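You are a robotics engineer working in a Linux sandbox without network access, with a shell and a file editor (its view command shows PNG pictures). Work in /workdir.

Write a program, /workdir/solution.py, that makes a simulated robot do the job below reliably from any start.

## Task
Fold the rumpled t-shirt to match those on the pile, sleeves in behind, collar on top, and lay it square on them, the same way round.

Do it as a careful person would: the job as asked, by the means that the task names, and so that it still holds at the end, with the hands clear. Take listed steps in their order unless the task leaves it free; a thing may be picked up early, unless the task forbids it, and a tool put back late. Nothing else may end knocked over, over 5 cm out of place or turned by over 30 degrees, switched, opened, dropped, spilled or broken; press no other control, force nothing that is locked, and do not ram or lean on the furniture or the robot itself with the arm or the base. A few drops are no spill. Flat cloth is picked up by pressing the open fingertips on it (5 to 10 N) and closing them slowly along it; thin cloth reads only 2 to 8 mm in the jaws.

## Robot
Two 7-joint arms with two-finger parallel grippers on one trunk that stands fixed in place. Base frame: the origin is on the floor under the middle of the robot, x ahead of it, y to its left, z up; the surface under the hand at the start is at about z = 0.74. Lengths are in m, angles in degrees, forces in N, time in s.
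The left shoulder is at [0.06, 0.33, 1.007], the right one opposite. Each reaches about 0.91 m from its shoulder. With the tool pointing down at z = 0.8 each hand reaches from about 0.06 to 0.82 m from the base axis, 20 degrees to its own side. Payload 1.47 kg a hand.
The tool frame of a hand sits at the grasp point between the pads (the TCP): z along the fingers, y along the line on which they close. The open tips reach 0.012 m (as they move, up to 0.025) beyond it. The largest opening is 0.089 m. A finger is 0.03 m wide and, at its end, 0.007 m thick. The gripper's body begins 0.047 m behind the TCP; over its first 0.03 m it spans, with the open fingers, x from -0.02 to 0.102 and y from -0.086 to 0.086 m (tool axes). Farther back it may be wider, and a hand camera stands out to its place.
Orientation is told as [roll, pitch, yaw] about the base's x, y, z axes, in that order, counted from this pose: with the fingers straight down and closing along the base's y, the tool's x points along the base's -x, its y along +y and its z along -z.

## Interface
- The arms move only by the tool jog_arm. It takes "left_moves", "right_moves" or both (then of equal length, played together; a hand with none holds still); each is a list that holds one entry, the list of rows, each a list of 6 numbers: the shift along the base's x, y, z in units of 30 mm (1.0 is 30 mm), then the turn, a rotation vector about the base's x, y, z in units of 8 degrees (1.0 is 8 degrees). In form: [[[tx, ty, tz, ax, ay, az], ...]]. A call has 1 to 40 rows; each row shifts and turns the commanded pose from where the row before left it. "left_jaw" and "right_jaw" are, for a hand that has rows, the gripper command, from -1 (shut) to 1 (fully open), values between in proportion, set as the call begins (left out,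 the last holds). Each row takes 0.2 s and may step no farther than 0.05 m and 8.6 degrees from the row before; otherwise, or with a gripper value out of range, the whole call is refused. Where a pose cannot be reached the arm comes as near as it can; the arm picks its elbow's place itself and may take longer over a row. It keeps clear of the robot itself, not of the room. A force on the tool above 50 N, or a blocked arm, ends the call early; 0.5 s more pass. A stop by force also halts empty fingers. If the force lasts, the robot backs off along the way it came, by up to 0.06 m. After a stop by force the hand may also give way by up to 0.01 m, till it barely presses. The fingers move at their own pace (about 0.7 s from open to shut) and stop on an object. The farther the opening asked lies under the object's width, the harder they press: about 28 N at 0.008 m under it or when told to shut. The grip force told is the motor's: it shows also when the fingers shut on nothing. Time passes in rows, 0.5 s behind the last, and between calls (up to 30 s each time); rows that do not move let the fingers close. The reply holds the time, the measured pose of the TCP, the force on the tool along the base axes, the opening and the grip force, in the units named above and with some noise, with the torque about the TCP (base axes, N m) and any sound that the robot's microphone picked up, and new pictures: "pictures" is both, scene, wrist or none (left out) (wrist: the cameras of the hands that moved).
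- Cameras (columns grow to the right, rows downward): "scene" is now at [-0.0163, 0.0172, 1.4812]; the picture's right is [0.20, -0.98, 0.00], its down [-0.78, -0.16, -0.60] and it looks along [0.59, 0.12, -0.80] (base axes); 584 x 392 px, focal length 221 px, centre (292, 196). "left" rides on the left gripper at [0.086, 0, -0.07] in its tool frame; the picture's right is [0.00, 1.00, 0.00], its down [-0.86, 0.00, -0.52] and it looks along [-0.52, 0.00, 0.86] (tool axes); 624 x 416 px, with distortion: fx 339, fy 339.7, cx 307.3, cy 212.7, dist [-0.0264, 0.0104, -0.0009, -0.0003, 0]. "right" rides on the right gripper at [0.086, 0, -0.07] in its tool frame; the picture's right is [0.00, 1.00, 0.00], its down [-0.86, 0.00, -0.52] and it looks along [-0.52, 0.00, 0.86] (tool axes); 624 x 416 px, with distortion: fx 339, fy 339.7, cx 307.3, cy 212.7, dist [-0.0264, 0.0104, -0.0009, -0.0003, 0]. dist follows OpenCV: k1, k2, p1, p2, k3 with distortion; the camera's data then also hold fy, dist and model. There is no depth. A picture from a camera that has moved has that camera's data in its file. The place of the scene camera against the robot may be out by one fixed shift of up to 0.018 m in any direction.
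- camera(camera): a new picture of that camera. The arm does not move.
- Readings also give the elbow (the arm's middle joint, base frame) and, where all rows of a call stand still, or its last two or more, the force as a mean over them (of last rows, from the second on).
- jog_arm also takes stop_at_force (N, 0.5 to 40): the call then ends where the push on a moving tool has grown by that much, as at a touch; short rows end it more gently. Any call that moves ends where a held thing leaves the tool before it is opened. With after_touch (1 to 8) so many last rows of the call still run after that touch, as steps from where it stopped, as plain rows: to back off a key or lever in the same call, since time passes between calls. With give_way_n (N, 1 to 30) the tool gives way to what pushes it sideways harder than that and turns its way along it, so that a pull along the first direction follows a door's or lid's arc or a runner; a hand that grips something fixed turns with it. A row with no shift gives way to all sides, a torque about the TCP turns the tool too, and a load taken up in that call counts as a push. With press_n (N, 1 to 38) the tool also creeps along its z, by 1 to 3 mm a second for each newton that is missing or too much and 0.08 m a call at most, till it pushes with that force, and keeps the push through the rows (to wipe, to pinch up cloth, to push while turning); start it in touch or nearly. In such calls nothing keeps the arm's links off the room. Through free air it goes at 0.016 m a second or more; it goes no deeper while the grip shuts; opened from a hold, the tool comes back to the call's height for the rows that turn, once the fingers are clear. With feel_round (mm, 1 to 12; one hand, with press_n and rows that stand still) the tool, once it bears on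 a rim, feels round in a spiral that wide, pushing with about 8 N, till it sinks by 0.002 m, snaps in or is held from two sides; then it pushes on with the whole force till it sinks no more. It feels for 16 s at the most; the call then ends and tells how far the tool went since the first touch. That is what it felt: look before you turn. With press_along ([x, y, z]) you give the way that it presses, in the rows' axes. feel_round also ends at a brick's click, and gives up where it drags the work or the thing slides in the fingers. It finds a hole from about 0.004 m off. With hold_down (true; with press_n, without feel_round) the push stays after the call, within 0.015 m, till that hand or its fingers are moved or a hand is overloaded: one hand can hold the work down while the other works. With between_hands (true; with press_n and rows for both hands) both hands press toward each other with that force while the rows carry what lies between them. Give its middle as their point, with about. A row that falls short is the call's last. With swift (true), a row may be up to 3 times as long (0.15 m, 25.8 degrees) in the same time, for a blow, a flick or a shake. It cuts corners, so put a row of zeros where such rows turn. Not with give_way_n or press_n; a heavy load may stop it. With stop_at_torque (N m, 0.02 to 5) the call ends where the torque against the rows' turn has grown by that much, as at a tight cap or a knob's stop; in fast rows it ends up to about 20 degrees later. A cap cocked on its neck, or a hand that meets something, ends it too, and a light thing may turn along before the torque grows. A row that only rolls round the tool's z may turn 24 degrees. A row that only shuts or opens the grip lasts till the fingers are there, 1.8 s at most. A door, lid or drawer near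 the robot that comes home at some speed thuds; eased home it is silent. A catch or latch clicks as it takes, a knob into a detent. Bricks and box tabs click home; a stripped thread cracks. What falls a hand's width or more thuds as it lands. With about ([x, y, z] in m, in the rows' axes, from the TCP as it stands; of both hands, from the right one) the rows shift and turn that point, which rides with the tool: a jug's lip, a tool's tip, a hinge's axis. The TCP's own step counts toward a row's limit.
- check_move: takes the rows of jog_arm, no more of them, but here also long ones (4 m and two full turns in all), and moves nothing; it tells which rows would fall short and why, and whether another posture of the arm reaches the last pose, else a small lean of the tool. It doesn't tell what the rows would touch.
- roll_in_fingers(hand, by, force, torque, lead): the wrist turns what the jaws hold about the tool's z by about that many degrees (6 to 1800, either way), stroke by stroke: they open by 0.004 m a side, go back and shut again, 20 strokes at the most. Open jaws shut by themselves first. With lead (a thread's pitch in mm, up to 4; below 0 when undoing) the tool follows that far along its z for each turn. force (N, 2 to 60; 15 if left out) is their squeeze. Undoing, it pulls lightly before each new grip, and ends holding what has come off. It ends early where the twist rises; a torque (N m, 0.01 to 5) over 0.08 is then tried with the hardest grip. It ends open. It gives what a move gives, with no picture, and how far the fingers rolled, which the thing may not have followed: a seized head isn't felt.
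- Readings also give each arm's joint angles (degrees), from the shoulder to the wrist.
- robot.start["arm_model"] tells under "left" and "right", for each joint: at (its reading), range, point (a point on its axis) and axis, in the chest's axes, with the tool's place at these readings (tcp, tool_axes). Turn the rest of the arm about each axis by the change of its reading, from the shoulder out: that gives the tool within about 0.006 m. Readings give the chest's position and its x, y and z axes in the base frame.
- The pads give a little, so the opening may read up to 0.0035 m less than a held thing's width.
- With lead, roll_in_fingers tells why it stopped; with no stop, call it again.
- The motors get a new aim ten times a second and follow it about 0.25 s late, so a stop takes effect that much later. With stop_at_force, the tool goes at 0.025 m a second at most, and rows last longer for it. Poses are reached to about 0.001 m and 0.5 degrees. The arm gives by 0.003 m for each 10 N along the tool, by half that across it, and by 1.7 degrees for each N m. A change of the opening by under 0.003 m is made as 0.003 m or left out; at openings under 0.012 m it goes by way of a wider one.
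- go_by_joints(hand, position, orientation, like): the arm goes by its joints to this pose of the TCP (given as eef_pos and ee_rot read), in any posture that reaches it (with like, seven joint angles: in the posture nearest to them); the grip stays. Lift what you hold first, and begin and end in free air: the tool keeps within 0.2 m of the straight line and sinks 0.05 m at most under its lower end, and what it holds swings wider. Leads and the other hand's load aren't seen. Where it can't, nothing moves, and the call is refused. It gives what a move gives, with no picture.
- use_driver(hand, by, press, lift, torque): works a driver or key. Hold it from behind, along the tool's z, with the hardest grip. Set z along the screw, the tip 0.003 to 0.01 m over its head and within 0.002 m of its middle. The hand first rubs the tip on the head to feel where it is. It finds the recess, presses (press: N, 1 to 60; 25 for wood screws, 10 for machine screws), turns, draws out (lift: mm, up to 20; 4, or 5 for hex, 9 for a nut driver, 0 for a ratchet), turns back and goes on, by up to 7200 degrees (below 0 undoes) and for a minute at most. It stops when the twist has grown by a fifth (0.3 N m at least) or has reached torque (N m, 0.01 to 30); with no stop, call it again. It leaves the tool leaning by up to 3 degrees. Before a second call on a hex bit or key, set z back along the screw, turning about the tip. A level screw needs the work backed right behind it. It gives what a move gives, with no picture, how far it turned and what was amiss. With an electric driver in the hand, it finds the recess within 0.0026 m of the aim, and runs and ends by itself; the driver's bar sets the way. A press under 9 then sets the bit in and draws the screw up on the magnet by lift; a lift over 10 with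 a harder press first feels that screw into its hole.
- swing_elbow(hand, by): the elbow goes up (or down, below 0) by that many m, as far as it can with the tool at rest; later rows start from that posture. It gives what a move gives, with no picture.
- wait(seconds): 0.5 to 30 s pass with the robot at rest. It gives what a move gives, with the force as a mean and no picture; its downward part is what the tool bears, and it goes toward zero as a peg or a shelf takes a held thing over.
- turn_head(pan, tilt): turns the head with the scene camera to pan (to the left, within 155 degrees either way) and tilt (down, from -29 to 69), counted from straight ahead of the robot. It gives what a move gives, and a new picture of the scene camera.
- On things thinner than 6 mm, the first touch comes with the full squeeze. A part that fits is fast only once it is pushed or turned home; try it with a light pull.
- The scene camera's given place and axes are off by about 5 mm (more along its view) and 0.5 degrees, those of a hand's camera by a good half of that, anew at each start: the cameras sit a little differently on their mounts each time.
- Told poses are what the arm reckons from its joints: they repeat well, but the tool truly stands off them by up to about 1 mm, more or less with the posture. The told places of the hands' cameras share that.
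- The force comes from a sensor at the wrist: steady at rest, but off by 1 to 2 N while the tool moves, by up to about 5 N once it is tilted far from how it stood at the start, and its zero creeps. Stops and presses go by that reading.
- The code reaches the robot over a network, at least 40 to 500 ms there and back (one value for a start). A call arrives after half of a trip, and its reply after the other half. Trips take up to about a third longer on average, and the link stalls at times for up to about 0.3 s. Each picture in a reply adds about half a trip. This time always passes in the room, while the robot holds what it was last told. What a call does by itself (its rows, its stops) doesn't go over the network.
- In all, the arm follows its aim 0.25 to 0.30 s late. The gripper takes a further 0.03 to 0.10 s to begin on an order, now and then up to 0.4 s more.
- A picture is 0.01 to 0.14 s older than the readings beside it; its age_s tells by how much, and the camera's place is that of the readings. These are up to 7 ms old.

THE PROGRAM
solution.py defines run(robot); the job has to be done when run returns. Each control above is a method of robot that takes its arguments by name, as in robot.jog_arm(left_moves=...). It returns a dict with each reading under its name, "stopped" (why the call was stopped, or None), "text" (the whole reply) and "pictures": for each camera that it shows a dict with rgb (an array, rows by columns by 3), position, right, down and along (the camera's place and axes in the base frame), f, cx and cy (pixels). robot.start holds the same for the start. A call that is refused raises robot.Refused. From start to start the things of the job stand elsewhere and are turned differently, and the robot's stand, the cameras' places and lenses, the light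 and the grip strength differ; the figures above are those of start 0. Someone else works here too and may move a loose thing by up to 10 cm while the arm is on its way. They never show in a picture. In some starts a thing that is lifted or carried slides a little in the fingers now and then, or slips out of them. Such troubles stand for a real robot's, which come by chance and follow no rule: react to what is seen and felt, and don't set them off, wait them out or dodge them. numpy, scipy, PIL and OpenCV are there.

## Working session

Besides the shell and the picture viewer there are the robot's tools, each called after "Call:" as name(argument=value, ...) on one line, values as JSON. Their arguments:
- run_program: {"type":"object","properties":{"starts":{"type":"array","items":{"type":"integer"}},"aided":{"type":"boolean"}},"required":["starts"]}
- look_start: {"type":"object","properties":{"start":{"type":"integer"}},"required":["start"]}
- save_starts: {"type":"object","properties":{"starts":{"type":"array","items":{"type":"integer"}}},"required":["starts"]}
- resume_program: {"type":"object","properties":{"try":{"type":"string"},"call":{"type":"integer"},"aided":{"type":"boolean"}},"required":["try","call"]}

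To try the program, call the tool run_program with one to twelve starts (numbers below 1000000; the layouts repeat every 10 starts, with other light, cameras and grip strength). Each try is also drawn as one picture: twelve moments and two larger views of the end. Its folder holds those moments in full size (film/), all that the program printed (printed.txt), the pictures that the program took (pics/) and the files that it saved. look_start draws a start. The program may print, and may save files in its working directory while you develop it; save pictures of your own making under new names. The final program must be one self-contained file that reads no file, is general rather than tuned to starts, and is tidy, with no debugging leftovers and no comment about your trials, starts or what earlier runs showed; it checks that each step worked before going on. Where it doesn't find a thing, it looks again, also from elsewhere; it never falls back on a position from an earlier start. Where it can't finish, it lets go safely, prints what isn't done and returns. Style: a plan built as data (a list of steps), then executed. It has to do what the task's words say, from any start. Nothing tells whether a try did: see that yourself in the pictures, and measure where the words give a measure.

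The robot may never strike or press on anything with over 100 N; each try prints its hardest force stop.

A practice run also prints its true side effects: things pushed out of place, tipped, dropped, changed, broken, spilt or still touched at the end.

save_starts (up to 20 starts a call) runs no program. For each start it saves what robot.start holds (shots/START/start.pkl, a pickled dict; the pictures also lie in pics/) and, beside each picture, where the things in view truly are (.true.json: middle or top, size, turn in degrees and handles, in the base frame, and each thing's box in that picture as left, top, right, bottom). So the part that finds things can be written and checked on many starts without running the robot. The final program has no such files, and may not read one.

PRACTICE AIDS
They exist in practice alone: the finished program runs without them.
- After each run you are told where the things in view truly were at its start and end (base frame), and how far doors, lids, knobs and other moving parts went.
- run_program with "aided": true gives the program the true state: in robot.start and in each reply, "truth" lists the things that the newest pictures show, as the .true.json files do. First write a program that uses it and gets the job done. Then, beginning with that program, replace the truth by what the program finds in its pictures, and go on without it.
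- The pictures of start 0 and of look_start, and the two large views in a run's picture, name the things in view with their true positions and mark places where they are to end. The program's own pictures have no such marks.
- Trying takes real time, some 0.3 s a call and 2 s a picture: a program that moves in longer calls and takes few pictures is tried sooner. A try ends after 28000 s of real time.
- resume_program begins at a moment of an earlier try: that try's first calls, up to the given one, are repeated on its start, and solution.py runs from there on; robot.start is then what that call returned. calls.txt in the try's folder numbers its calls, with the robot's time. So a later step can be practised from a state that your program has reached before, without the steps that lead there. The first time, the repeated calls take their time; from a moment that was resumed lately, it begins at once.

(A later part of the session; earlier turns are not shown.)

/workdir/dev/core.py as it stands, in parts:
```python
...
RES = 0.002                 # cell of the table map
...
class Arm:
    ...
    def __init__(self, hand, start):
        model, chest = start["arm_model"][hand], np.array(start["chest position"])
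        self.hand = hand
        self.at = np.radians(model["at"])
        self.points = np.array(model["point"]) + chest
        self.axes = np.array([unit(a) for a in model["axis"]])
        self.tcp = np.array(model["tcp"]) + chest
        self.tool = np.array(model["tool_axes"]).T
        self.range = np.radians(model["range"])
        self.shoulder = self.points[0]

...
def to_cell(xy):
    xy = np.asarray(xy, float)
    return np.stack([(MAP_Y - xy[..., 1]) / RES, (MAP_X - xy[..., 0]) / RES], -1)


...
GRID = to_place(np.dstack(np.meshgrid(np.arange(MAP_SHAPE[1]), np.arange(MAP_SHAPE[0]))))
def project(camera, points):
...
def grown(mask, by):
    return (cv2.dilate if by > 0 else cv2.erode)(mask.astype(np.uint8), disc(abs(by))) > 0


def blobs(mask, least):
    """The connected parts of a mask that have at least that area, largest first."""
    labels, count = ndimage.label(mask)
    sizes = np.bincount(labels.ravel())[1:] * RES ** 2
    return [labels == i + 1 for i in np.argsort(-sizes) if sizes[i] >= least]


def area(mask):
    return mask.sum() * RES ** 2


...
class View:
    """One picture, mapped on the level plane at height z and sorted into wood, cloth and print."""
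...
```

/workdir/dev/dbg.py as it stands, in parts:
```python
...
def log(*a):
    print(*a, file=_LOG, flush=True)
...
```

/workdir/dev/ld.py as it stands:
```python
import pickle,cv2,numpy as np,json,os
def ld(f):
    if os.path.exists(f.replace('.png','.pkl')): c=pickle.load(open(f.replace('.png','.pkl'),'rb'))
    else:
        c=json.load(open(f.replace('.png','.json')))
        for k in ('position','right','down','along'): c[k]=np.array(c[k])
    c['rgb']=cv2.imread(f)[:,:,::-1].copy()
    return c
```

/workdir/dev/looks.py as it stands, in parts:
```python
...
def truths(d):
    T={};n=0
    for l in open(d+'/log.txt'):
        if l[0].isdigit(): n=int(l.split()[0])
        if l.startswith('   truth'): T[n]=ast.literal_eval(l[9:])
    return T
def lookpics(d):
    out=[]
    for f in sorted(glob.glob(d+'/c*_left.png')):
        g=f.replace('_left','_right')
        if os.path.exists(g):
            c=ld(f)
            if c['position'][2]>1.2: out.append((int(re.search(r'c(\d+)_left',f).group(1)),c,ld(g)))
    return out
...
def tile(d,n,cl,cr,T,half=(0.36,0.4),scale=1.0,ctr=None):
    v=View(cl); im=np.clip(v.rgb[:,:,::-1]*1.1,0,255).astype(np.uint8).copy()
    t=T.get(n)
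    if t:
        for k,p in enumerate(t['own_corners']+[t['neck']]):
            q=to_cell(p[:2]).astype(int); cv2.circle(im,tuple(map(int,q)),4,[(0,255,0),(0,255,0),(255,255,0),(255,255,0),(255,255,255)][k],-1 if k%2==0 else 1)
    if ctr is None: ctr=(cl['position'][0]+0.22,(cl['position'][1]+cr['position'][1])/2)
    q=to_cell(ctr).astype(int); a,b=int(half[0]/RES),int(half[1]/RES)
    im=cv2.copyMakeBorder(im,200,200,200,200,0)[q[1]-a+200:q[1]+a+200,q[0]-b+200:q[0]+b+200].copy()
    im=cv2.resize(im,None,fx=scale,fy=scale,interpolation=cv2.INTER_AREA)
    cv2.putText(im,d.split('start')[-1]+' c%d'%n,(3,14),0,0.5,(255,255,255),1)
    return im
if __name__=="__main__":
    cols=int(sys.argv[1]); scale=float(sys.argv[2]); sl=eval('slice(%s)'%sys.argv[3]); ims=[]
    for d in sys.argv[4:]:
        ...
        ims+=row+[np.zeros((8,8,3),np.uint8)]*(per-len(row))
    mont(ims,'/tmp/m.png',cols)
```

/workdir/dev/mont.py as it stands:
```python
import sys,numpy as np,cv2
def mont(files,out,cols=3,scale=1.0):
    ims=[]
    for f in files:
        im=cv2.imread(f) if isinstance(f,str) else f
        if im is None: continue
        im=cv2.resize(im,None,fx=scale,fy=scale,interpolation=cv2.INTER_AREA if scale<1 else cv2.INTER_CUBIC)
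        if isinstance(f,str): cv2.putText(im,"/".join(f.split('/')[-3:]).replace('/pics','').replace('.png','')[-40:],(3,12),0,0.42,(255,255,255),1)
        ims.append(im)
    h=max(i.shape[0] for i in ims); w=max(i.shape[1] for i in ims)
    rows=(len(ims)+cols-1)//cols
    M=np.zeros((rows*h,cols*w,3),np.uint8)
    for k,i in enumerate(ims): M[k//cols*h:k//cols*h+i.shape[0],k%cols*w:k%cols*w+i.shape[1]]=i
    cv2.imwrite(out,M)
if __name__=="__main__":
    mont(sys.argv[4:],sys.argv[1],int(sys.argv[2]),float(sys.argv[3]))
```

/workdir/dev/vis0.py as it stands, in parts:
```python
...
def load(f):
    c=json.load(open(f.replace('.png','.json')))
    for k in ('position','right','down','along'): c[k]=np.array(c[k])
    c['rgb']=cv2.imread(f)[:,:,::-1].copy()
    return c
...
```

```bash
cd /workdir/dev; cat > stages.py <<'EOF'
import sys,glob,re,os
from core import *
from ld import ld
from mont import mont
from looks import truths
def pics(d):
    out=[]
    for f in sorted(glob.glob(d+'/c*_left.png')):
        n=int(re.search(r'c(\d+)_left',f).group(1)); out.append((n,f))
    return out
def tile(d,n,f,T,scale,half=0.31):
    c=ld(f); pile=c['position'][2]<1.28 and c['position'][1]>0.25
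    v=View(c,0.785 if pile else 0.745); im=np.clip(v.rgb[:,:,::-1]*1.1,0,255).astype(np.uint8).copy()
    ms=blobs(v.cloth,0.01)
    if not ms: return np.zeros((8,8,3),np.uint8)
    m=(max if pile else min)(ms,key=lambda m:GRID[m][:,1].mean()); P=GRID[m]; ctr=(P.min(0)+P.max(0))/2
    t=T.get(n)
    if t:
        for k,p in enumerate(t['own_corners']+[t['neck']]):
            q=to_cell(p[:2]).astype(int); cv2.circle(im,tuple(map(int,q)),3,[(0,255,0),(0,255,0),(255,255,0),(255,255,0),(255,255,255)][k],-1 if k%2==0 else 1)
    h=half if np.ptp(P,axis=0).max()>0.33 else half*0.6
    q=to_cell(ctr).astype(int); a=int(h/RES)
    im=cv2.copyMakeBorder(im,200,200,200,200,0)[q[1]-a+200:q[1]+a+200,q[0]-a+200:q[0]+a+200]
    im=cv2.resize(im,(scale,scale),interpolation=cv2.INTER_AREA if 2*a>scale else cv2.INTER_CUBIC)
    cv2.putText(im,d.split('start')[-1]+' c%d'%n,(3,14),0,0.5,(255,255,255),1)
    return im
if __name__=="__main__":
    cols=int(sys.argv[1]); scale=int(sys.argv[2]); sl=eval('slice(%s)'%sys.argv[3]); ims=[]
    for d in sys.argv[4:]:
        T=truths(d); row=[tile(d,n,f,T,scale) for n,f in pics(d)[sl]]
        per=len(range(100)[sl])
        if per>cols: per=-(-len(row)//cols)*cols
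        ims+=row+[np.zeros((8,8,3),np.uint8)]*(per-len(row))
    mont(ims,'/tmp/m.png',cols)
EOF
python3 stages.py 8 230 3,11 ../runs/007_start{0,1,2,3,4,6,7,8}; for s in 0 5 8 9; do echo == $s; grep -vE "^[0-9]|truth" ../runs/007_start$s/log.txt | cut -c1-200; done
```

```text
== 0
bench [ 0.346  0.69   0.414 -0.328]
risk 0.0 {'left': (np.int64(0), [-20.0, -32.0, -1.0, 129.0, 2.0, 60.0, -21.0])}
pile [0.55299762 0.51272052] [0.22749257 0.20773433] -1.5 0.006438320882195814 print [0.50984127 0.51885714]
area 0.0354 print 0.0
fit [0.688 0.241] -122.2 miss 0.0075 warp 0.1321 overlap 0.204
risk 0.0 {'left': (np.int64(180), [14.0, 7.0, 0.0, 101.0, 0.0, 72.0, 111.0]), 'right': (np.int64(180), [22.0, 18.0, -0.0, 87.0, 0.0, 75.0, -75.0])}
span 0.4645004197269925
area 0.0883 print 0.00023999999999999998
fit [ 0.695 -0.076] 165.6 miss 0.0069 warp 0.0765 overlap 0.491
bulk [np.float64(0.0025599999999999998), np.float64(0.005131999999999999)]
risk 0.0 {'left': (np.int64(0), [10.0, -18.0, 0.0, 128.0, -0.0, 70.0, -34.0]), 'right': (np.int64(0), [21.0, 26.0, -0.0, 75.0, 0.0, 79.0, 64.0])}
span 0.39370426421224614
area 0.1409 print 0.000408
fit [ 0.524 -0.148] 81.7 miss 0.0064 warp 0.0286 overlap 0.785
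risk 0.0 {'left': (np.int64(0), [18.0, -15.0, -0.0, 125.0, -0.0, 70.0, 12.0]), 'right': (np.int64(0), [19.0, 34.0, -0.0, 63.0, 0.0, 83.0, 25.0])}
span 0.3371025494034668
area 0.1652 print 0.000188
fit [ 0.375 -0.   ] -0.6 miss 0.0054 warp 0.0155 overlap 0.922
fold_side {'left': array([0.36726638, 0.18636587]), 'right': array([0.01865546, 0.15641309])} 0.105
risk 0.0 {'left': (np.int64(180), [12.0, 29.0, 0.0, 71.0, -0.0, 80.0, 11.0]), 'right': (np.int64(180), [64.0, -9.0, -33.0, 118.0, -5.0, 70.0, 34.0])}
area 0.1282 print 0.000124
fit [0.368 0.005] 1.0 miss 0.0052 warp 0.0102 overlap 0.919
fold_side {'right': array([ 0.37232981, -0.17937466]), 'left': array([ 0.02595331, -0.14894619])} -0.105
risk 0.0 {'left': (np.int64(180), [53.0, -17.0, -31.0, 125.0, -9.0, 70.0, 27.0]), 'right': (np.int64(180), [15.0, 31.0, -0.0, 68.0, 0.0, 81.0, 14.0])}
area 0.0853 print 0.00017999999999999998
box [0.588 0.003] [0.473 0.187] -1.0400652458237312 fill 0.97 jut 0.011
risk 1.32 {'left': (np.int64(360), [53.0, -17.0, -31.0, 125.0, -9.0, 70.0, 115.0]), 'right': (np.int64(180), [29.0, -8.0, 0.0, 118.0, 0.0, 69.0, 120.0])}
area 0.0419 print 0.0
box [0.716 0.   ] [0.228 0.193] -0.040065245823731166 fill 0.95 jut 0.010
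risk 0.0 {'left': (np.int64(180), [-16.0, 23.0, 36.0, 84.0, -14.0, 77.0, -69.0])}
risk 0.0 {'left': (np.int64(0), [-20.0, -32.0, -1.0, 129.0, 2.0, 60.0, -21.0])}
pile [0.55157388 0.51192988] [0.23989568 0.20718673] 2.0 0.01551562007715146 print [nan nan]
== 5
bench [ 0.298  0.54   0.258 -0.466]
risk 0.0 {'left': (np.int64(0), [5.0, -46.0, 3.0, 137.0, -7.0, 68.0, 9.0])}
pile [0.50070431 0.358903  ] [0.22782223 0.20736809] -1.5 0.006519114937158205 print [0.45454682 0.36591011]
area 0.0339 print 0.0
fit [ 0.567 -0.237] 113.2 miss 0.0078 warp 0.1352 overlap 0.195
risk 0.0 {'left': (np.int64(0), [29.0, 8.0, -0.0, 100.0, -0.0, 72.0, -80.0]), 'right': (np.int64(0), [10.0, -17.0, -0.0, 128.0, -0.0, 70.0, 118.0])}
span 0.4488005425344028
area 0.0821 print 0.000108
fit [ 0.634 -0.259] 156.8 miss 0.0065 warp 0.0803 overlap 0.459
bulk [np.float64(0.002348), np.float64(0.00502)]
risk 0.0 {'left': (np.int64(0), [30.0, -7.0, -0.0, 118.0, -0.0, 69.0, -15.0]), 'right': (np.int64(0), [7.0, 9.0, -0.0, 98.0, 0.0, 72.0, 53.0])}
span 0.3974002442598196
area 0.158 print 0.000388
fit [ 0.497 -0.288] 82.9 miss 0.0071 warp 0.0130 overlap 0.892
risk 0.0 {'left': (np.int64(0), [27.0, -2.0, 8.0, 112.0, 0.0, 70.0, 30.0]), 'right': (np.int64(0), [-21.0, 25.0, 35.0, 81.0, -15.0, 78.0, 20.0])}
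span 0.31520027506100906
area 0.1638 print 0.0006079999999999999
fit [ 0.337 -0.028] -2.7 miss 0.0058 warp 0.0155 overlap 0.920
risk 14.89 {'left': (np.int64(360), [19.0, -2.0, 17.0, 112.0, 1.0, 70.0, 125.0]), 'right': (np.int64(360), [-21.0, -20.0, 27.0, 128.0, 9.0, 71.0, -88.0])}
   text ['left hand out of reach, approached as far as the arm can: row 3 (row 3: the arm would meet the other arm; short by 0.009 m and 0.0 degrees)']
ERR Traceback (most recent call last):
  File "solution.py", line 716, in run
    attempt(robot)
    ~~~~~~~^^^^^^^
  File "solution.py", line 697, in attempt
    J.lay_out(fit) if fit.overlap > 0.72 else J.open_out()
    ~~~~~~~~~^^^^^
  File "solution.py", line 627, in lay_out
    self.spread(left, right, self.centre)
    ~~~~~~~~~~~^^^^^^^^^^^^^^^^^^^^^^^^^^
  File "solution.py", line 597, in spread
    routes = self.take(self.spread_routes(left, right, span, y, length), 0.045)
  File "solution.py", line 568, in take
    self.hands.reach(part(routes, 0, 2), {h: width for h in routes}, speed=0.45)
    ~~~~~~~~~~~~~~~~^^^^^^^^^^^^^^^^^^^^^^^^^^^^^^^^^^^^^^^^^^^^^^^^^^^^^^^^^^^^
  File "solution.py", line 457, in reach
    raise Trouble(f"a move ended early ({reply['stopped'] or 'out of reach'})")
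<run_path>.Trouble: a move ended early (stopped in row 4 (right hand): the force on the tool passed its limit at 59 N (the readings are from after the stop) (hand on the other arm); the commanded pose

== 8
bench [ 0.298  0.782  0.508 -0.226]
risk 0.0 {'left': (np.int64(0), [-16.0, -33.0, -17.0, 128.0, -3.0, 62.0, -32.0])}
pile [0.504 0.609] [0.228 0.206] 0.0 0.006000000000000005 print [0.45853285 0.61564964]
area 0.0354 print 0.0
fit [0.593 0.432] -94.7 miss 0.0080 warp 0.1316 overlap 0.204
risk 0.0 {'left': (np.int64(180), [1.0, -3.0, 0.0, 114.0, 0.0, 70.0, 120.0]), 'right': (np.int64(180), [29.0, 40.0, 0.0, 53.0, -0.0, 87.0, -80.0])}
span 0.4391089668805088
area 0.0872 print 1.2e-05
fit [ 0.37 -0.13] 67.6 miss 0.0063 warp 0.0746 overlap 0.488
bulk [np.float64(0.0029679999999999997), np.float64(0.00584)]
risk 0.0 {'left': (np.int64(0), [-3.0, -19.0, 0.0, 129.0, 0.0, 70.0, -41.0]), 'right': (np.int64(0), [29.0, 35.0, 0.0, 62.0, -0.0, 84.0, 58.0])}
span 0.4002131244878066
area 0.1618 print 0.000188
fit [ 0.485 -0.02 ] 79.2 miss 0.0048 warp 0.0162 overlap 0.908
risk 0.0 {'left': (np.int64(0), [4.0, -18.0, 0.0, 129.0, 0.0, 70.0, -2.0]), 'right': (np.int64(0), [28.0, 42.0, 0.0, 50.0, -0.0, 88.0, 35.0])}
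span 0.32950896035096944
area 0.1681 print 0.000552
fit [0.337 0.081] -2.7 miss 0.0063 warp 0.0205 overlap 0.884
fold_side {'left': array([0.37323538, 0.18718176]), 'right': array([0.01614466, 0.14685783])} 0.105
risk 0.0 {'left': (np.int64(180), [-21.0, 29.0, 34.0, 76.0, -16.0, 80.0, 9.0]), 'right': (np.int64(180), [52.0, 3.0, -13.0, 107.0, 1.0, 71.0, 41.0])}
area 0.1319 print 0.000396
fit [0.33  0.083] -0.0 miss 0.0056 warp 0.0122 overlap 0.901
fold_side {'right': array([ 0.37834774, -0.17325288]), 'left': array([ 0.00934137, -0.145321  ])} -0.105
risk 0.0 {'left': (np.int64(180), [34.0, -21.0, -26.0, 128.0, -9.0, 71.0, 13.0]), 'right': (np.int64(180), [22.0, 38.0, 0.0, 56.0, -0.0, 86.0, 22.0])}
area 0.0916 print 0.000372
box [0.553 0.079] [0.474 0.194] -0.009614014097586965 fill 1.00 jut 0.014
risk 0.6 {'left': (np.int64(360), [4.0, -18.0, 0.0, 129.0, 0.0, 70.0, 94.0]), 'right': (np.int64(180), [52.0, 3.0, -13.0, 107.0, 1.0, 71.0, 129.0])}
area 0.043 print 0.0
box [0.682 0.078] [0.231 0.194] -1.0096140140975869 fill 0.96 jut 0.012
risk 0.0 {'left': (np.int64(180), [3.0, 9.0, -0.0, 98.0, 0.0, 72.0, -88.0])}
   text ['left hand out of reach, approached as far as the arm can: row 16 (row 16: joint 7 at its end (1 is at the shoulder); short by 0.004 m and 1.0 degrees)']
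ERR Traceback (most recent call last):
  File "solution.py", line 716, in run
    attempt(robot)
    ~~~~~~~^^^^^^^
  File "solution.py", line 710, in attempt
    J.transfer(box, pile)
    ~~~~~~~~~~^^^^^^^^^^^
  File "solution.py", line 673, in transfer
    self.hands.carry(part(routes, 4, 5), speed=0.2, pictures="scene")
    ~~~~~~~~~~~~~~~~^^^^^^^^^^^^^^^^^^^^^^^^^^^^^^^^^^^^^^^^^^^^^^^^^
  File "solution.py", line 462, in carry
    reply = self.reach(routes, **options)
  File "solution.py", line 457, in reach
    raise Trouble(f"a move ended early ({reply['stopped'] or 'out of reach'})")
<run_path>.Trouble: a move ended early (out of reach)

== 9
bench [ 0.202  0.536  0.254 -0.414]
risk 0.0 {'left': (np.int64(0), [6.0, -52.0, 4.0, 139.0, -6.0, 72.0, 10.0])}
pile [0.40861396 0.35767989] [0.22716643 0.20573999] -1.5 0.004958356886673079 print [0.36359624 0.3650892 ]
area 0.0357 print 0.0
fit [0.585 0.097] -120.4 miss 0.0081 warp 0.1312 overlap 0.206
risk 0.0 {'left': (np.int64(0), [20.0, -3.0, 12.0, 113.0, 1.0, 70.0, -47.0]), 'right': (np.int64(0), [12.0, -5.0, -0.0, 116.0, -0.0, 70.0, 90.0])}
span 0.4694010801815882
area 0.0898 print 0.000224
fit [ 0.364 -0.34 ] 66.2 miss 0.0080 warp 0.0745 overlap 0.505
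bulk [np.float64(0.0020959999999999998), np.float64(0.005464)]
risk 0.0 {'left': (np.int64(0), [26.0, -11.0, -0.0, 121.0, -0.0, 69.0, -17.0]), 'right': (np.int64(0), [9.0, 14.0, 0.0, 93.0, -0.0, 74.0, 52.0])}
span 0.39140084283501436
area 0.1424 print 0.00045599999999999997
fit [ 0.483 -0.263] 76.5 miss 0.0070 warp 0.0295 overlap 0.797
risk 0.0 {'left': (np.int64(0), [33.0, -4.0, -0.0, 115.0, 0.0, 70.0, 26.0]), 'right': (np.int64(0), [-19.0, 26.0, 35.0, 80.0, -15.0, 79.0, 24.0])}
ERR Traceback (most recent call last):
  File "solution.py", line 716, in run
    attempt(robot)
    ~~~~~~~^^^^^^^
  File "solution.py", line 697, in attempt
    J.lay_out(fit) if fit.overlap > 0.72 else J.open_out()
    ~~~~~~~~~^^^^^
  File "solution.py", line 627, in lay_out
    self.spread(left, right, self.centre)
    ~~~~~~~~~~~^^^^^^^^^^^^^^^^^^^^^^^^^^
  File "solution.py", line 598, in spread
    self.hands.carry(part(routes, 0, 2), speed=0.4)
    ~~~~~~~~~~~~~~~~^^^^^^^^^^^^^^^^^^^^^^^^^^^^^^^
  File "solution.py", line 464, in carry
    raise Trouble("the cloth is not in the fingers")
<run_path>.Trouble: the cloth is not in the fingers
```

View /tmp/m.png

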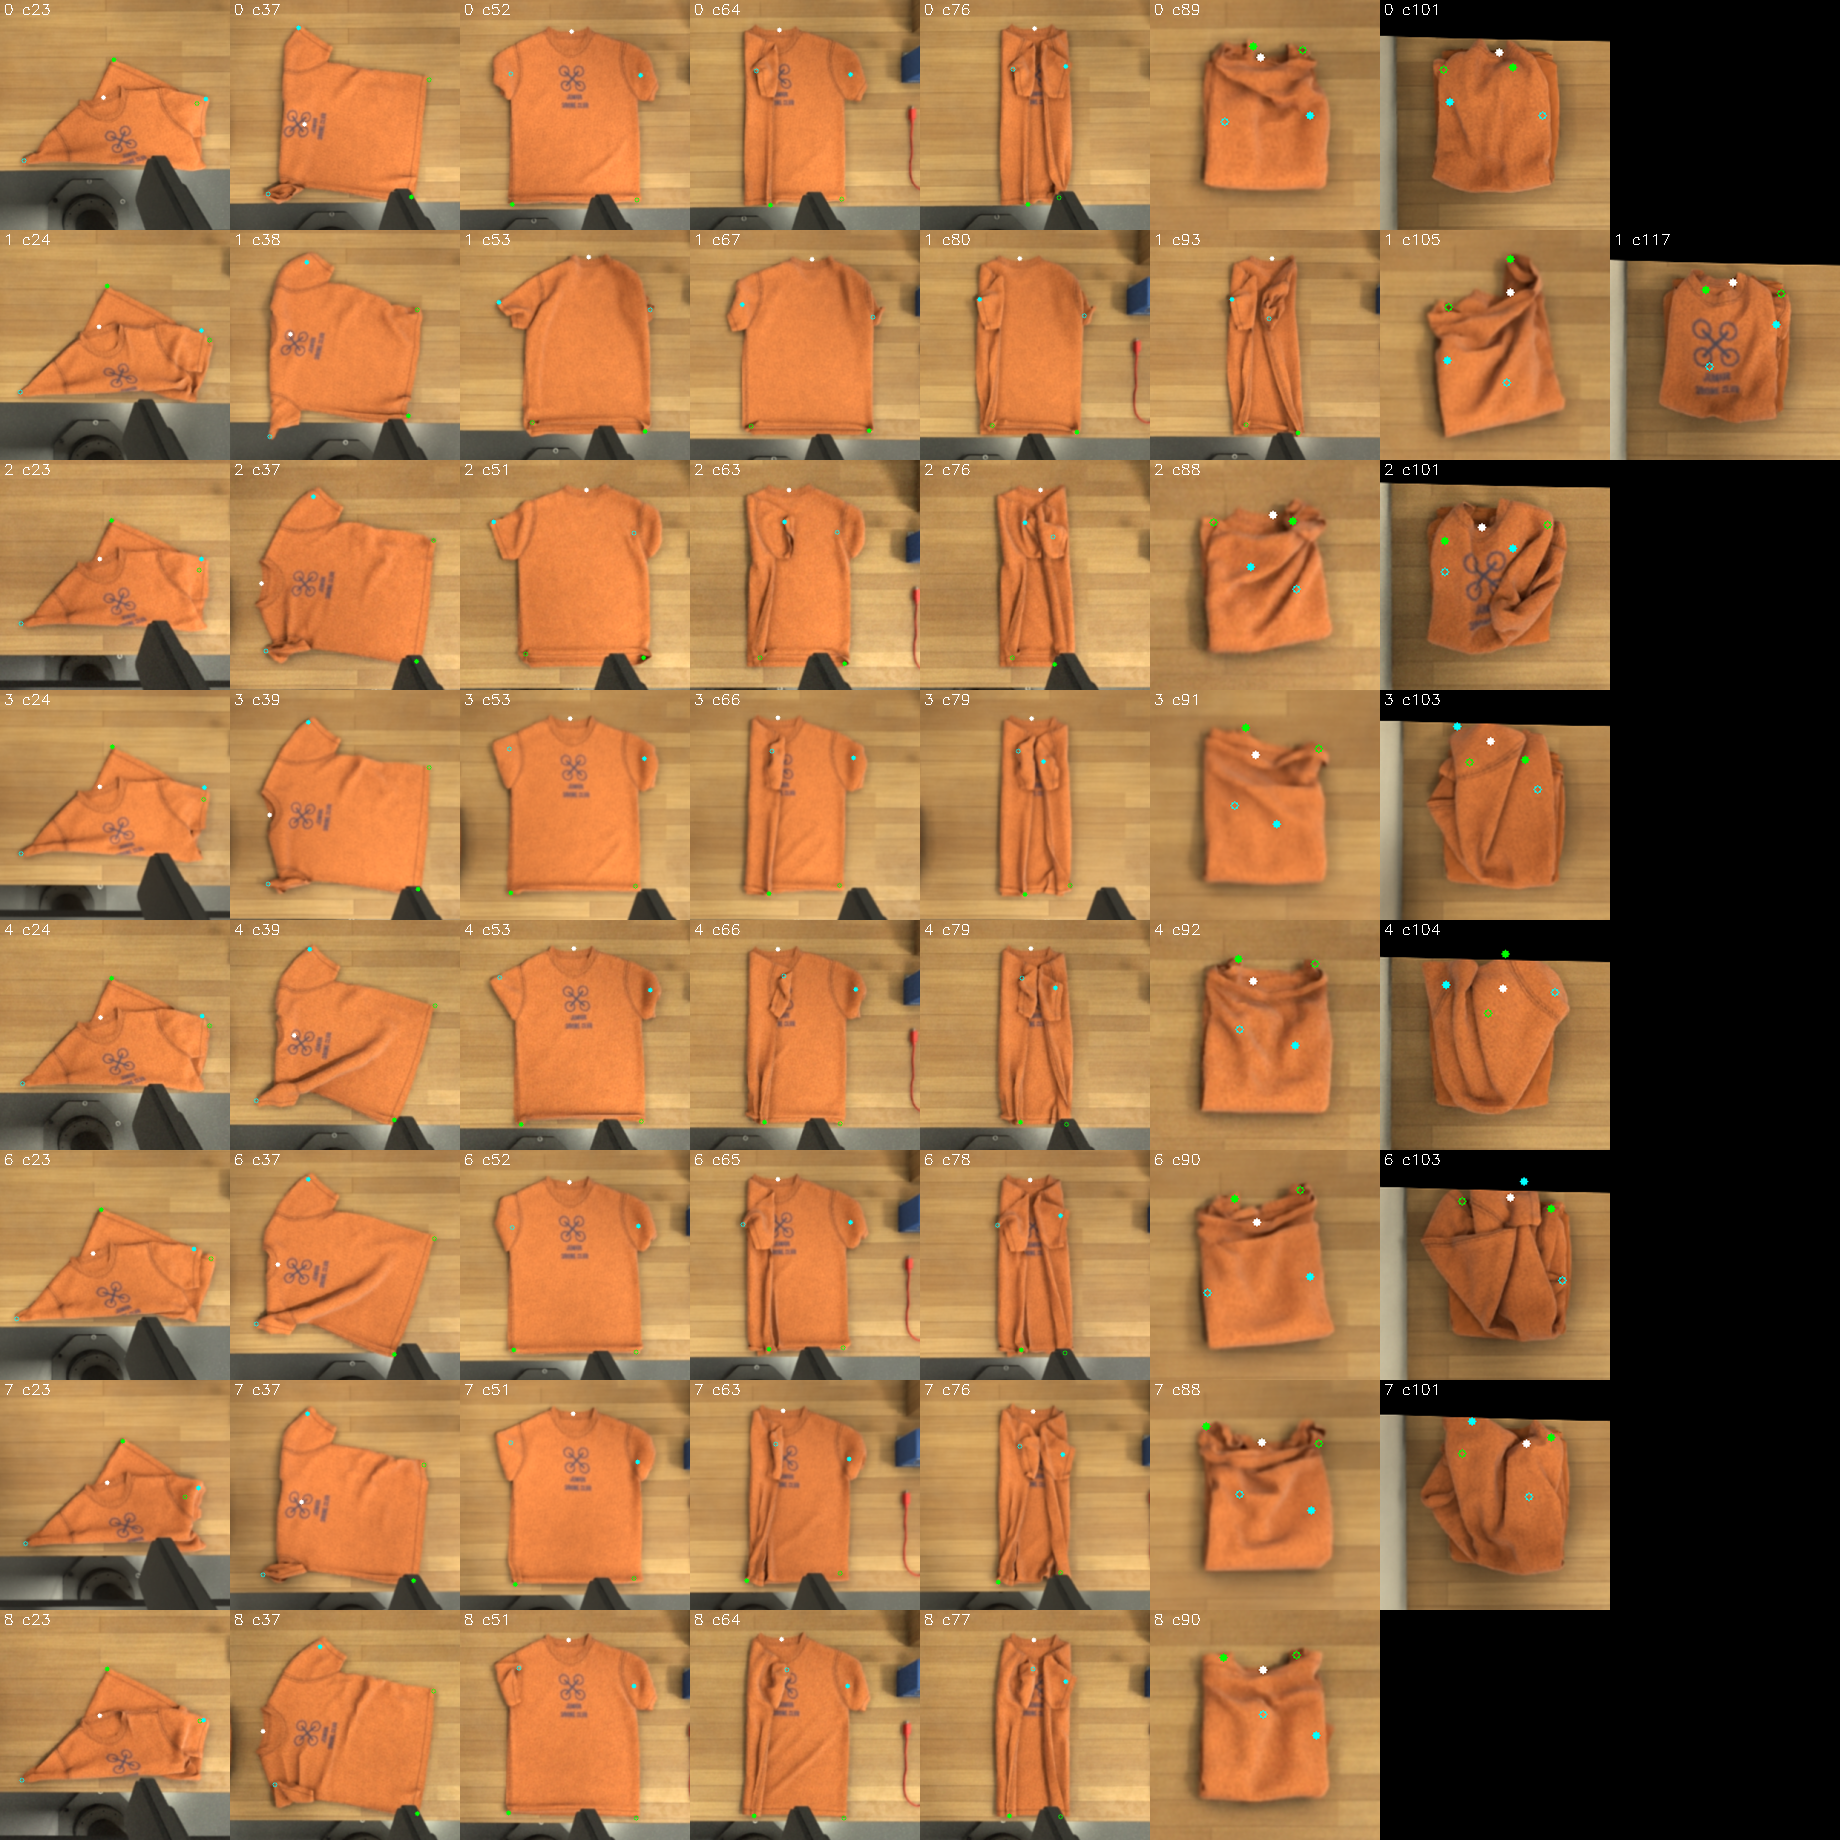

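```bash
cd /workdir/dev; python3 - <<'EOF'
import glob,cv2,numpy as np
from mont import mont
from ld import ld
from core import *
ims=[]
for s in (0,1,3,4,6,7):
    fs=sorted(glob.glob(f'../runs/007_start{s}/c*_scene.png'))[-3:]
    import re
    L={int(l.split()[0]):l for l in open(f'../runs/007_start{s}/log.txt') if l[0].isdigit()}
    for f in fs:
        n=int(re.search(r'c(\d+)_scene',f).group(1)); p=np.array(eval(L[n].split('|l ')[1].split(']')[0]+']'))
        c=ld(f); u,v=project(c,(p-[0,0,0.08])[None]); u,v=int(u[0]),int(v[0])
        im=cv2.copyMakeBorder(c['rgb'][:,:,::-1],100,100,100,100,0)[v+100-55:v+100+55,u+100-55:u+100+55]
        im=cv2.resize(im,None,fx=2.4,fy=2.4,interpolation=cv2.INTER_CUBIC); cv2.putText(im,f'{s} c{n} '+L[n].split(' o0')[1][:12],(3,14),0,0.5,(255,255,255),1); ims.append(im)
mont(ims,'/tmp/m.png',6)
EOF
grep -E "^4[0-6] " ../runs/007_start9/log.txt | cut -c1-420;  grep -E "^9[0-7] " ../runs/007_start8/log.txt | cut -c1-230
```

```text
40 go_by_joints t 101.3 real 1.9 stop None |l [0.4402, 0.0802, 1.0099] [0.0, -0.2, 172.2] F[0.1, 0.2, -0.3] o0.0888 g0.0 E[0.086, 0.3121, 1.303] J[30.9, -4.1, 2.3, 114.4, 0.2, 69.9, 25.3] |r [0.6448, -0.2552, 1.0101] [-0.1, -0.1, 172.5] F[-0.2, -0.1, 0.0] o0.0888 g0.0 E[0.2301, -0.356, 1.2499] J[-19.0, 26.6, 35.3, 79.3, -15.2, 78.9, 23.9]
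41 jog_arm t 104.1 real 1.6 stop None |l [0.3375, -0.2143, 0.8247] [0.0, 0.1, 172.3] F[0.2, -0.5, -0.6] o0.0451 g0.0 E[0.1769, 0.1499, 1.2131] J[54.4, 36.2, 10.7, 90.9, -7.9, 53.6, 60.1] |r [0.6436, -0.2553, 0.8237] [0.0, 0.0, 172.2] F[-0.3, 0.0, -0.1] o0.0449 g0.1 E[0.2661, -0.37, 1.218] J[-18.3, 35.9, 30.8, 97.1, -22.0, 53.2, 28.9]
42 jog_arm t 106.1 real 5.1 stop None |l [0.3357, -0.2132, 0.7725] [0.0, 0.1, 172.2] F[-0.4, 0.4, 0.3] o0.0451 g0.0 E[0.185, 0.136, 1.195] J[54.9, 40.9, 9.9, 92.5, -9.0, 47.4, 60.8] |r [0.6441, -0.255, 0.7738] [0.0, 0.0, 172.2] F[-0.4, 0.3, 0.3] o0.0449 g0.0 E[0.2839, -0.37, 1.199] J[-16.4, 40.7, 28.0, 97.7, -24.4, 47.7, 30.4]
43 jog_arm t 107.5 real 5.8 stop None |l [0.3357, -0.2135, 0.7656] [-0.1, 0.1, 172.3] F[-0.8, 1.0, 3.1] o0.0456 g0.8 E[0.1859, 0.1339, 1.1919] J[55.1, 41.7, 9.8, 92.4, -9.1, 46.8, 61.0] |r [0.6447, -0.2551, 0.7663] [-0.1, 0.0, 172.2] F[-1.0, 0.1, 1.0] o0.0449 g0.1 E[0.287, -0.37, 1.195] J[-16.1, 41.5, 27.6, 97.7, -24.8, 46.9, 30.5]
44 jog_arm t 113.8 real 36.8 stop None |l [0.3372, -0.2131, 0.7669] [-0.2, 0.2, 172.5] F[0.4, 2.4, 6.1] o0.0055 g4.0 E[0.1859, 0.1339, 1.1919] J[55.1, 41.6, 9.7, 92.2, -9.1, 47.0, 61.1] |r [0.6448, -0.2533, 0.7671] [-0.2, 0.3, 172.2] F[-0.9, 1.7, 5.8] o0.0036 g19.4 E[0.2861, -0.3698, 1.196] J[-16.1, 41.4, 27.6, 97.9, -24.8, 46.6, 30.7]
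45 jog_arm t 114.8 real 7.0 stop None |l [0.3372, -0.2131, 0.7669] [-0.2, 0.2, 172.5] F[0.4, 2.2, 5.9] o0.0055 g4.8 E[0.1859, 0.1339, 1.1919] J[55.1, 41.6, 9.7, 92.2, -9.1, 47.0, 61.1] |r [0.6448, -0.2533, 0.7671] [-0.2, 0.3, 172.2] F[-1.0, 1.9, 6.1] o0.0036 g19.6 E[0.2861, -0.3698, 1.196] J[-16.1, 41.4, 27.6, 97.9, -24.8, 46.6, 30.7]
46 jog_arm t 117.5 real 21.1 stop None |l [0.498, 0.1091, 1.2361] [-2.4, 1.6, 90.1] F[-0.2, 0.7, -1.0] o0.0043 g1.8 E[0.1611, 0.2839, 1.283] J[21.2, 11.7, 7.0, 57.3, -1.2, 108.2, -62.2] |r [0.4993, -0.2031, 1.2347] [0.4, -0.3, 89.9] F[-0.1, -0.3, -0.6] o0.0036 g20.3 E[0.1482, -0.3169, 1.2908] J[-8.3, 7.7, 28.3, 63.0, -3.4, 110.5, 108.7]
90 jog_arm t 234.9 real 2.7 stop None |l [0.3605, 0.3111, 1.2997] [0.0, 38.0, -179.8] F[0.9, 0.6, 0.2] o0.0887 g0.0 E[-0.1301, 0.341, 1.236] J[3.6, -50.0, 1.1, 115.6, -2.2, 76.4, 4.7] |r [0.3596, -0.0285, 1.2996] [0.1, 38.1, -179.
91 go_by_joints t 238.0 real 2.3 stop None |l [0.5846, 0.3009, 1.0099] [-0.1, 0.2, 89.1] F[0.6, 0.6, 0.4] o0.0887 g0.0 E[0.1589, 0.324, 1.2879] J[3.5, 9.3, -0.4, 98.5, 0.2, 72.1, -87.9] |r [0.3603, -0.029, 1.2998] [0.1, 38.1, -179
92 jog_arm t 240.4 real 1.8 stop None |l [0.5846, 0.0814, 0.8234] [0.0, -0.2, 89.0] F[0.5, 0.5, 0.5] o0.05 g0.0 E[0.2411, 0.26, 1.2321] J[19.3, 30.7, 7.1, 99.8, -5.0, 49.9, -62.4] |r [0.36, -0.0293, 1.2998] [0.1, 38.1, -179.9] F[0
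93 jog_arm t 242.2 real 10.8 stop None |l [0.5831, 0.0791, 0.7727] [0.0, -0.2, 89.0] F[0.7, 0.5, 0.6] o0.05 g0.1 E[0.259, 0.252, 1.2149] J[19.7, 35.7, 6.8, 101.0, -6.0, 43.7, -61.4] |r [0.36, -0.0293, 1.2998] [0.1, 38.1, -179.9] F
94 jog_arm t 243.4 real 10.9 stop None |l [0.5845, 0.0789, 0.7686] [-0.3, -0.2, 89.1] F[0.9, 0.9, 4.3] o0.0505 g0.7 E[0.26, 0.2511, 1.2131] J[19.8, 36.2, 6.6, 101.0, -6.2, 43.0, -61.2] |r [0.3599, -0.0293, 1.2998] [0.1, 38.1, -179
95 jog_arm t 249.4 real 55.4 stop None |l [0.5861, 0.0783, 0.7704] [-0.5, 0.2, 89.0] F[2.9, -0.4, 6.1] o0.0075 g13.8 E[0.2599, 0.2521, 1.213] J[19.5, 36.1, 6.9, 101.0, -6.0, 42.6, -61.6] |r [0.3599, -0.0293, 1.2998] [0.1, 38.1, -1
96 jog_arm t 252.8 real 33.1 stop None |l [0.7583, 0.0781, 1.0522] [-22.0, 7.4, 87.5] F[0.9, 0.0, -1.4] o0.0073 g12.5 E[0.2779, 0.2619, 1.198] J[15.6, 40.0, 7.8, 54.7, -5.9, 62.4, -68.8] |r [0.3601, -0.0293, 1.2998] [0.1, 38.1, -1
97 jog_arm t 256.7 real 31.9 stop None |l [0.6777, 0.4018, 1.0583] [-0.5, -9.5, -19.7] F[0.1, 0.2, -0.4] o0.006 g9.9 E[0.2631, 0.508, 1.1322] J[-51.9, 67.9, 108.1, 69.6, -74.3, 104.0, -175.2] |r [0.3598, -0.0286, 1.2998] [0.1, 38.
```

View /tmp/m.png

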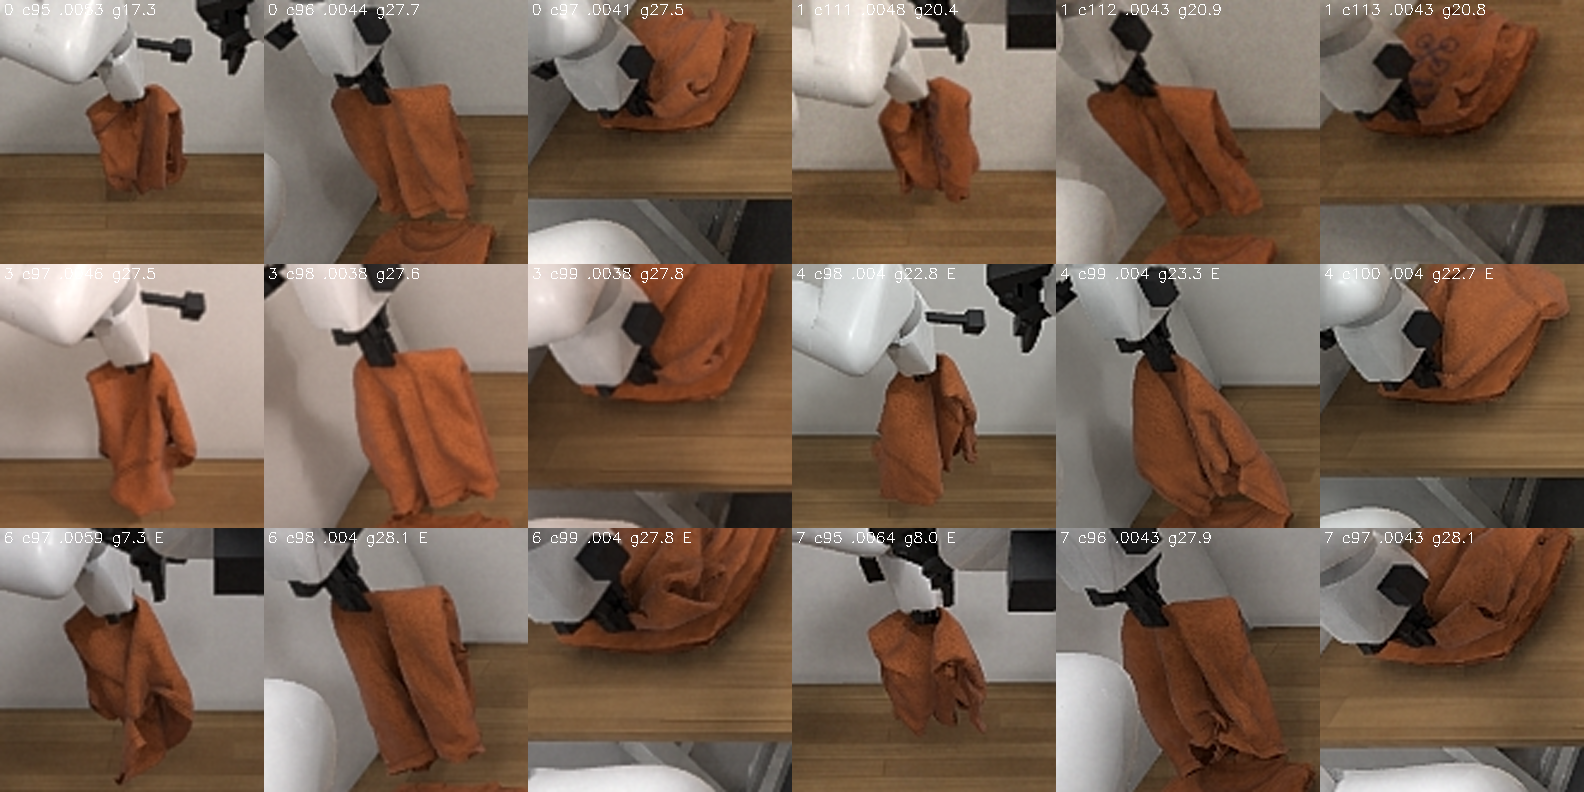

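```bash
cd /workdir/dev; python3 - <<'EOF'
from core import *
from ld import ld
from mont import mont
ims=[]
for s,n in ((0,52),(0,76),(3,79),(2,76)):
    c=ld(f'../runs/007_start{s}/c{n:03d}_right.png'); v=View(c)
    m=min(blobs(v.cloth,0.01),key=lambda m:GRID[m][:,1].mean()); q=to_cell(GRID[m].mean(0)).astype(int)
    w=140 if n==52 else 70
    im=np.clip(v.rgb[q[1]-135:q[1]+135,q[0]-w:q[0]+w,::-1]*1.1,0,255).astype(np.uint8)
    ims.append(cv2.resize(im,None,fx=2.2,fy=2.2,interpolation=cv2.INTER_CUBIC))
cv2.imwrite('/tmp/m.png',np.hstack(ims))
import glob
for s in range(9):
    out=[]
    for f in sorted(glob.glob(f'../runs/007_start{s}/c*_right.png'))[1:5]:
        r=[]
        for g in (f,f.replace('right','left')):
            v=View(ld(g)); m=min(blobs(v.cloth,0.01),key=lambda m:GRID[m][:,1].mean()); m=grown(m,-0.012)
            ratio=v.rgb[...,2]/np.maximum(v.rgb[...,0],1); med=np.median(ratio[m]); hm=np.median(v.hue[m])
            r.append(m&(ratio>med+0.1)&(v.hue<hm-0.03))
        out.append('%.1f/%.1f/%.1f'%(area(r[0])*1e4,area(r[1])*1e4,area(grown(r[0],0.004)&r[1])*1e4))
    print(s,out)
EOF
```

```text
0 ['2.9/2.9/0.0', '36.0/36.2/34.6', '43.0/42.2/40.8', '43.9/45.6/39.9']
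1 ['3.2/2.7/0.0', '24.3/23.6/21.8', '45.2/42.6/42.5', '0.0/0.0/0.0']
2 ['3.4/3.3/0.0', '34.6/35.2/35.0', '41.8/42.2/42.2', '0.0/0.0/0.0']
3 ['3.4/2.8/0.0', '36.0/35.5/30.0', '44.3/42.6/37.0', '46.2/45.2/37.0']
4 ['2.9/2.6/0.0', '34.2/33.8/31.0', '44.4/42.0/38.5', '46.5/46.0/38.8']
5 ['3.2/3.0/0.0', '25.4/26.8/23.5', '42.2/39.3/37.8', '46.2/47.5/47.5']
6 ['2.8/2.6/0.0', '31.0/31.1/26.6', '43.8/45.1/42.6', '45.0/46.8/44.0']
7 ['3.6/3.0/0.0', '24.1/25.7/17.6', '48.7/45.0/38.4', '46.0/46.0/40.6']
8 ['3.2/2.8/0.0', '24.6/24.7/20.1', '41.9/41.8/39.9', '46.0/46.5/45.8']
```

View /tmp/m.png

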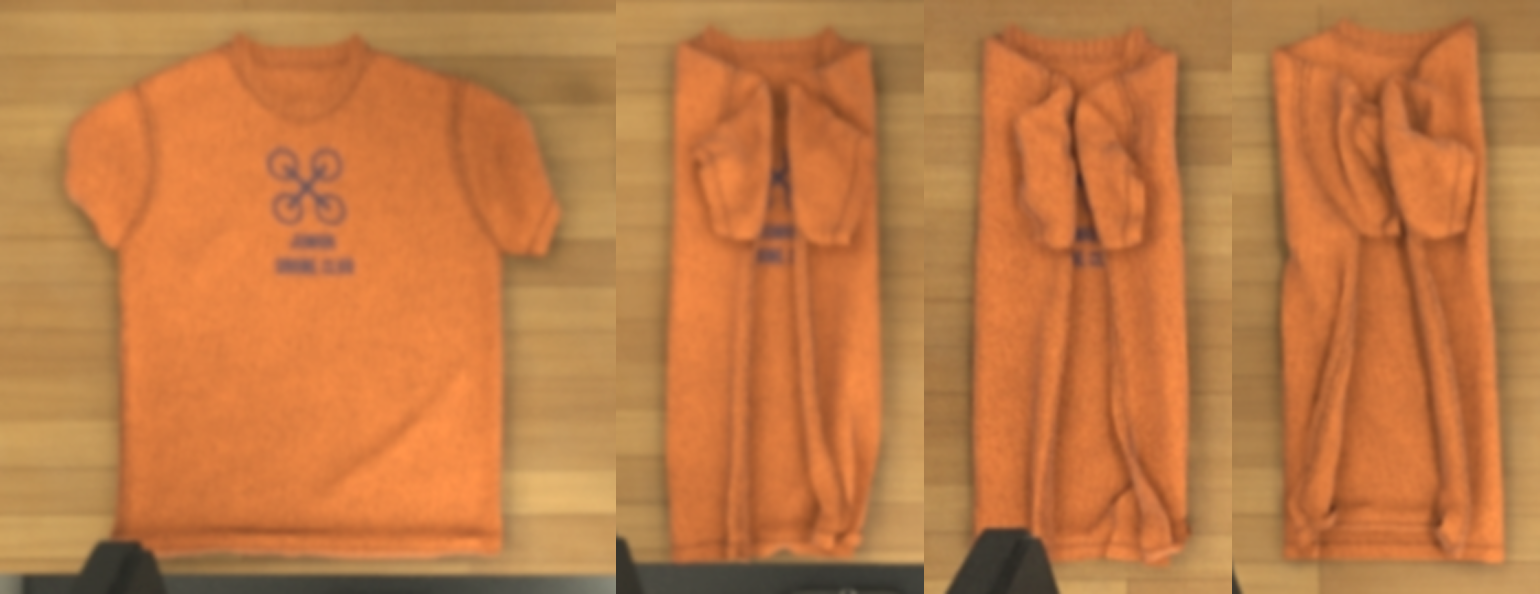

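```bash
cd /workdir/dev; grep truth ../runs/007_start0/log.txt | tail -1; python3 - <<'EOF'
from looks import truths
from stages import pics
for s in (0,1,2,3,4,6,7,8):
    d=f'../runs/007_start{s}'; T=truths(d)
    print(s,[ (n,round(2*(T[n]['middle'][2]-0.74),3)) for n,f in pics(d) if n in T][2:])
T=truths('../runs/007_start0'); print(T[52])
EOF
sed -n 1,200p ../runs/007_start0/calls.txt | awk '{printf "%s:%s ", $1,$2}'; grep -E "^(5[3-9]|6[0-4]) " ../runs/007_start0/log.txt | cut -c1-50
```

```text
   truth {'centre': [0.539, 0.511, 0.8], 'corners': [[0.459, 0.601, 0.807], [0.449, 0.419, 0.815], [0.646, 0.445, 0.792], [0.639, 0.598, 0.804]], 'top_z': 0.835, 'own_corners': [[0.634, 0.483, 0.792], [0.629, 0.595, 0.804], [0.577, 0.585, 0.81], [0.556, 0.436, 0.807]], 'lies_open': 0.21, 'neck': [0.658, 0.506, 0.783]}
1:4.2 2:9.2 3:10.4 4:12.6 5:15.6 6:17.4 7:20.6 8:21.9 9:23.9 10:27.8 11:31.2 12:33.2 13:35.4 14:37.0 15:40.0 16:43.2 17:49.4 18:55.4 19:57.5 20:59.9 21:62.6 22:66.0 23:67.6 24:70.9 25:73.4 26:76.0 27:78.2 28:79.8 29:82.9 30:86.1 31:88.8 32:95.2 33:98.0 34:99.7 35:103.0 36:105.7 37:107.3 38:110.2 39:112.6 40:114.6 41:116.2 42:117.8 43:124.2 44:125.5 45:128.4 46:130.6 47:137.3 48:139.3 49:140.9 50:144.0 51:146.7 52:148.3 53:151.7 54:153.7 55:156.5 56:158.7 57:160.3 58:163.1 59:166.1 60:168.4 61:171.0 62:174.3 63:177.1 64:178.7 65:182.1 66:185.3 67:188.3 68:190.6 69:192.2 70:195.2 71:198.5 72:200.9 73:203.5 74:206.3 75:209.6 76:211.2 77:215.0 78:217.7 79:219.7 80:221.9 81:223.5 82:229.9 83:231.2 84:236.6 85:239.8 86:242.4 87:245.8 88:249.2 89:250.8 90:254.5 91:257.3 92:259.5 93:261.1 94:263.9 95:267.9 96:274.6 97:279.0 98:281.6 99:283.0 100:285.8 101:287.4 53 go_by_joints t 151.7 real 2.0 stop None |l [0.6
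54 go_by_joints t 153.7 real 1.1 stop None |l [0.6
55 jog_arm t 156.5 real 1.4 stop None |l [0.7433, 
56 jog_arm t 158.7 real 5.9 stop None |l [0.7429, 
57 jog_arm t 160.3 real 8.8 stop None |l [0.7438, 
58 jog_arm t 163.1 real 24.0 stop None |l [0.7452,
59 jog_arm t 166.1 real 35.3 stop None |l [0.7411,
60 jog_arm t 168.4 real 22.5 stop None |l [0.7407,
61 jog_arm t 171.0 real 4.0 stop None |l [0.6606, 
62 go_by_joints t 174.3 real 2.1 stop None |l [0.3
63 go_by_joints t 177.1 real 1.5 stop None |l [0.3
64 jog_arm t 178.7 real 2.0 stop None |l [0.3966, Traceback (most recent call last):
  File "<stdin>", line 5, in <module>
KeyError: 'middle'
```

```bash
cd /workdir/dev; python3 - <<'EOF'
from looks import truths
from stages import pics
for s in (0,1,2,3,4,6,7,8):
    d=f'../runs/007_start{s}'; T=truths(d)
    print(s,[ (n,round(T[n]['top_z']-0.74,3)) for n,f in pics(d) if n in T][2:])
T=truths('../runs/007_start0'); print(T[52]); print(T[89])
EOF
cat ../shots/2/pics/000_scene.true.json | python3 -c "
import json,sys
for t in json.load(sys.stdin):
    if 'shirt' in t['name']: print(t)"
```

```text
0 [(9, 0.08), (23, 0.026), (37, 0.038), (52, 0.026), (64, 0.035), (76, 0.042), (89, 0.051), (101, 0.095)]
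1 [(9, 0.08), (24, 0.03), (38, 0.035), (53, 0.037), (67, 0.034), (80, 0.034), (93, 0.043), (105, 0.057), (117, 0.089)]
2 [(9, 0.08), (23, 0.028), (37, 0.034), (51, 0.032), (63, 0.029), (76, 0.037), (88, 0.069), (101, 0.11)]
3 [(9, 0.08), (24, 0.028), (39, 0.04), (53, 0.025), (66, 0.038), (79, 0.037), (91, 0.043), (103, 0.095)]
4 [(9, 0.08), (24, 0.027), (39, 0.043), (53, 0.028), (66, 0.029), (79, 0.032), (92, 0.042), (104, 0.108)]
6 [(9, 0.08), (23, 0.025), (37, 0.042), (52, 0.025), (65, 0.04), (78, 0.039), (90, 0.044), (103, 0.098)]
7 [(9, 0.08), (23, 0.047), (37, 0.034), (51, 0.032), (63, 0.038), (76, 0.033), (88, 0.049), (101, 0.096)]
8 [(9, 0.08), (23, 0.034), (37, 0.027), (51, 0.027), (64, 0.036), (77, 0.038), (90, 0.042)]
{'centre': [0.611, -0.003, 0.744], 'corners': [[0.369, 0.177, 0.744], [0.371, -0.177, 0.757], [0.773, -0.195, 0.746], [0.762, 0.207, 0.75]], 'top_z': 0.766, 'own_corners': [[0.366, 0.168, 0.751], [0.377, -0.168, 0.744], [0.714, -0.178, 0.741], [0.717, 0.172, 0.741]], 'lies_open': 0.92, 'neck': [0.832, 0.007, 0.742]}
{'centre': [0.705, 0.0, 0.754], 'corners': [[0.608, 0.098, 0.761], [0.603, -0.095, 0.76], [0.82, -0.074, 0.751], [0.807, 0.093, 0.743]], 'top_z': 0.791, 'own_corners': [[0.834, 0.021, 0.759], [0.827, -0.059, 0.745], [0.721, -0.071, 0.749], [0.711, 0.068, 0.749]], 'lies_open': 0.24, 'neck': [0.815, 0.01, 0.742]}Traceback (most recent call last):
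  File "<string>", line 4, in <module>
    if 'shirt' in t['name']: print(t)
                  ~^^^^^^^^
TypeError: string indices must be integers, not 'str'
```

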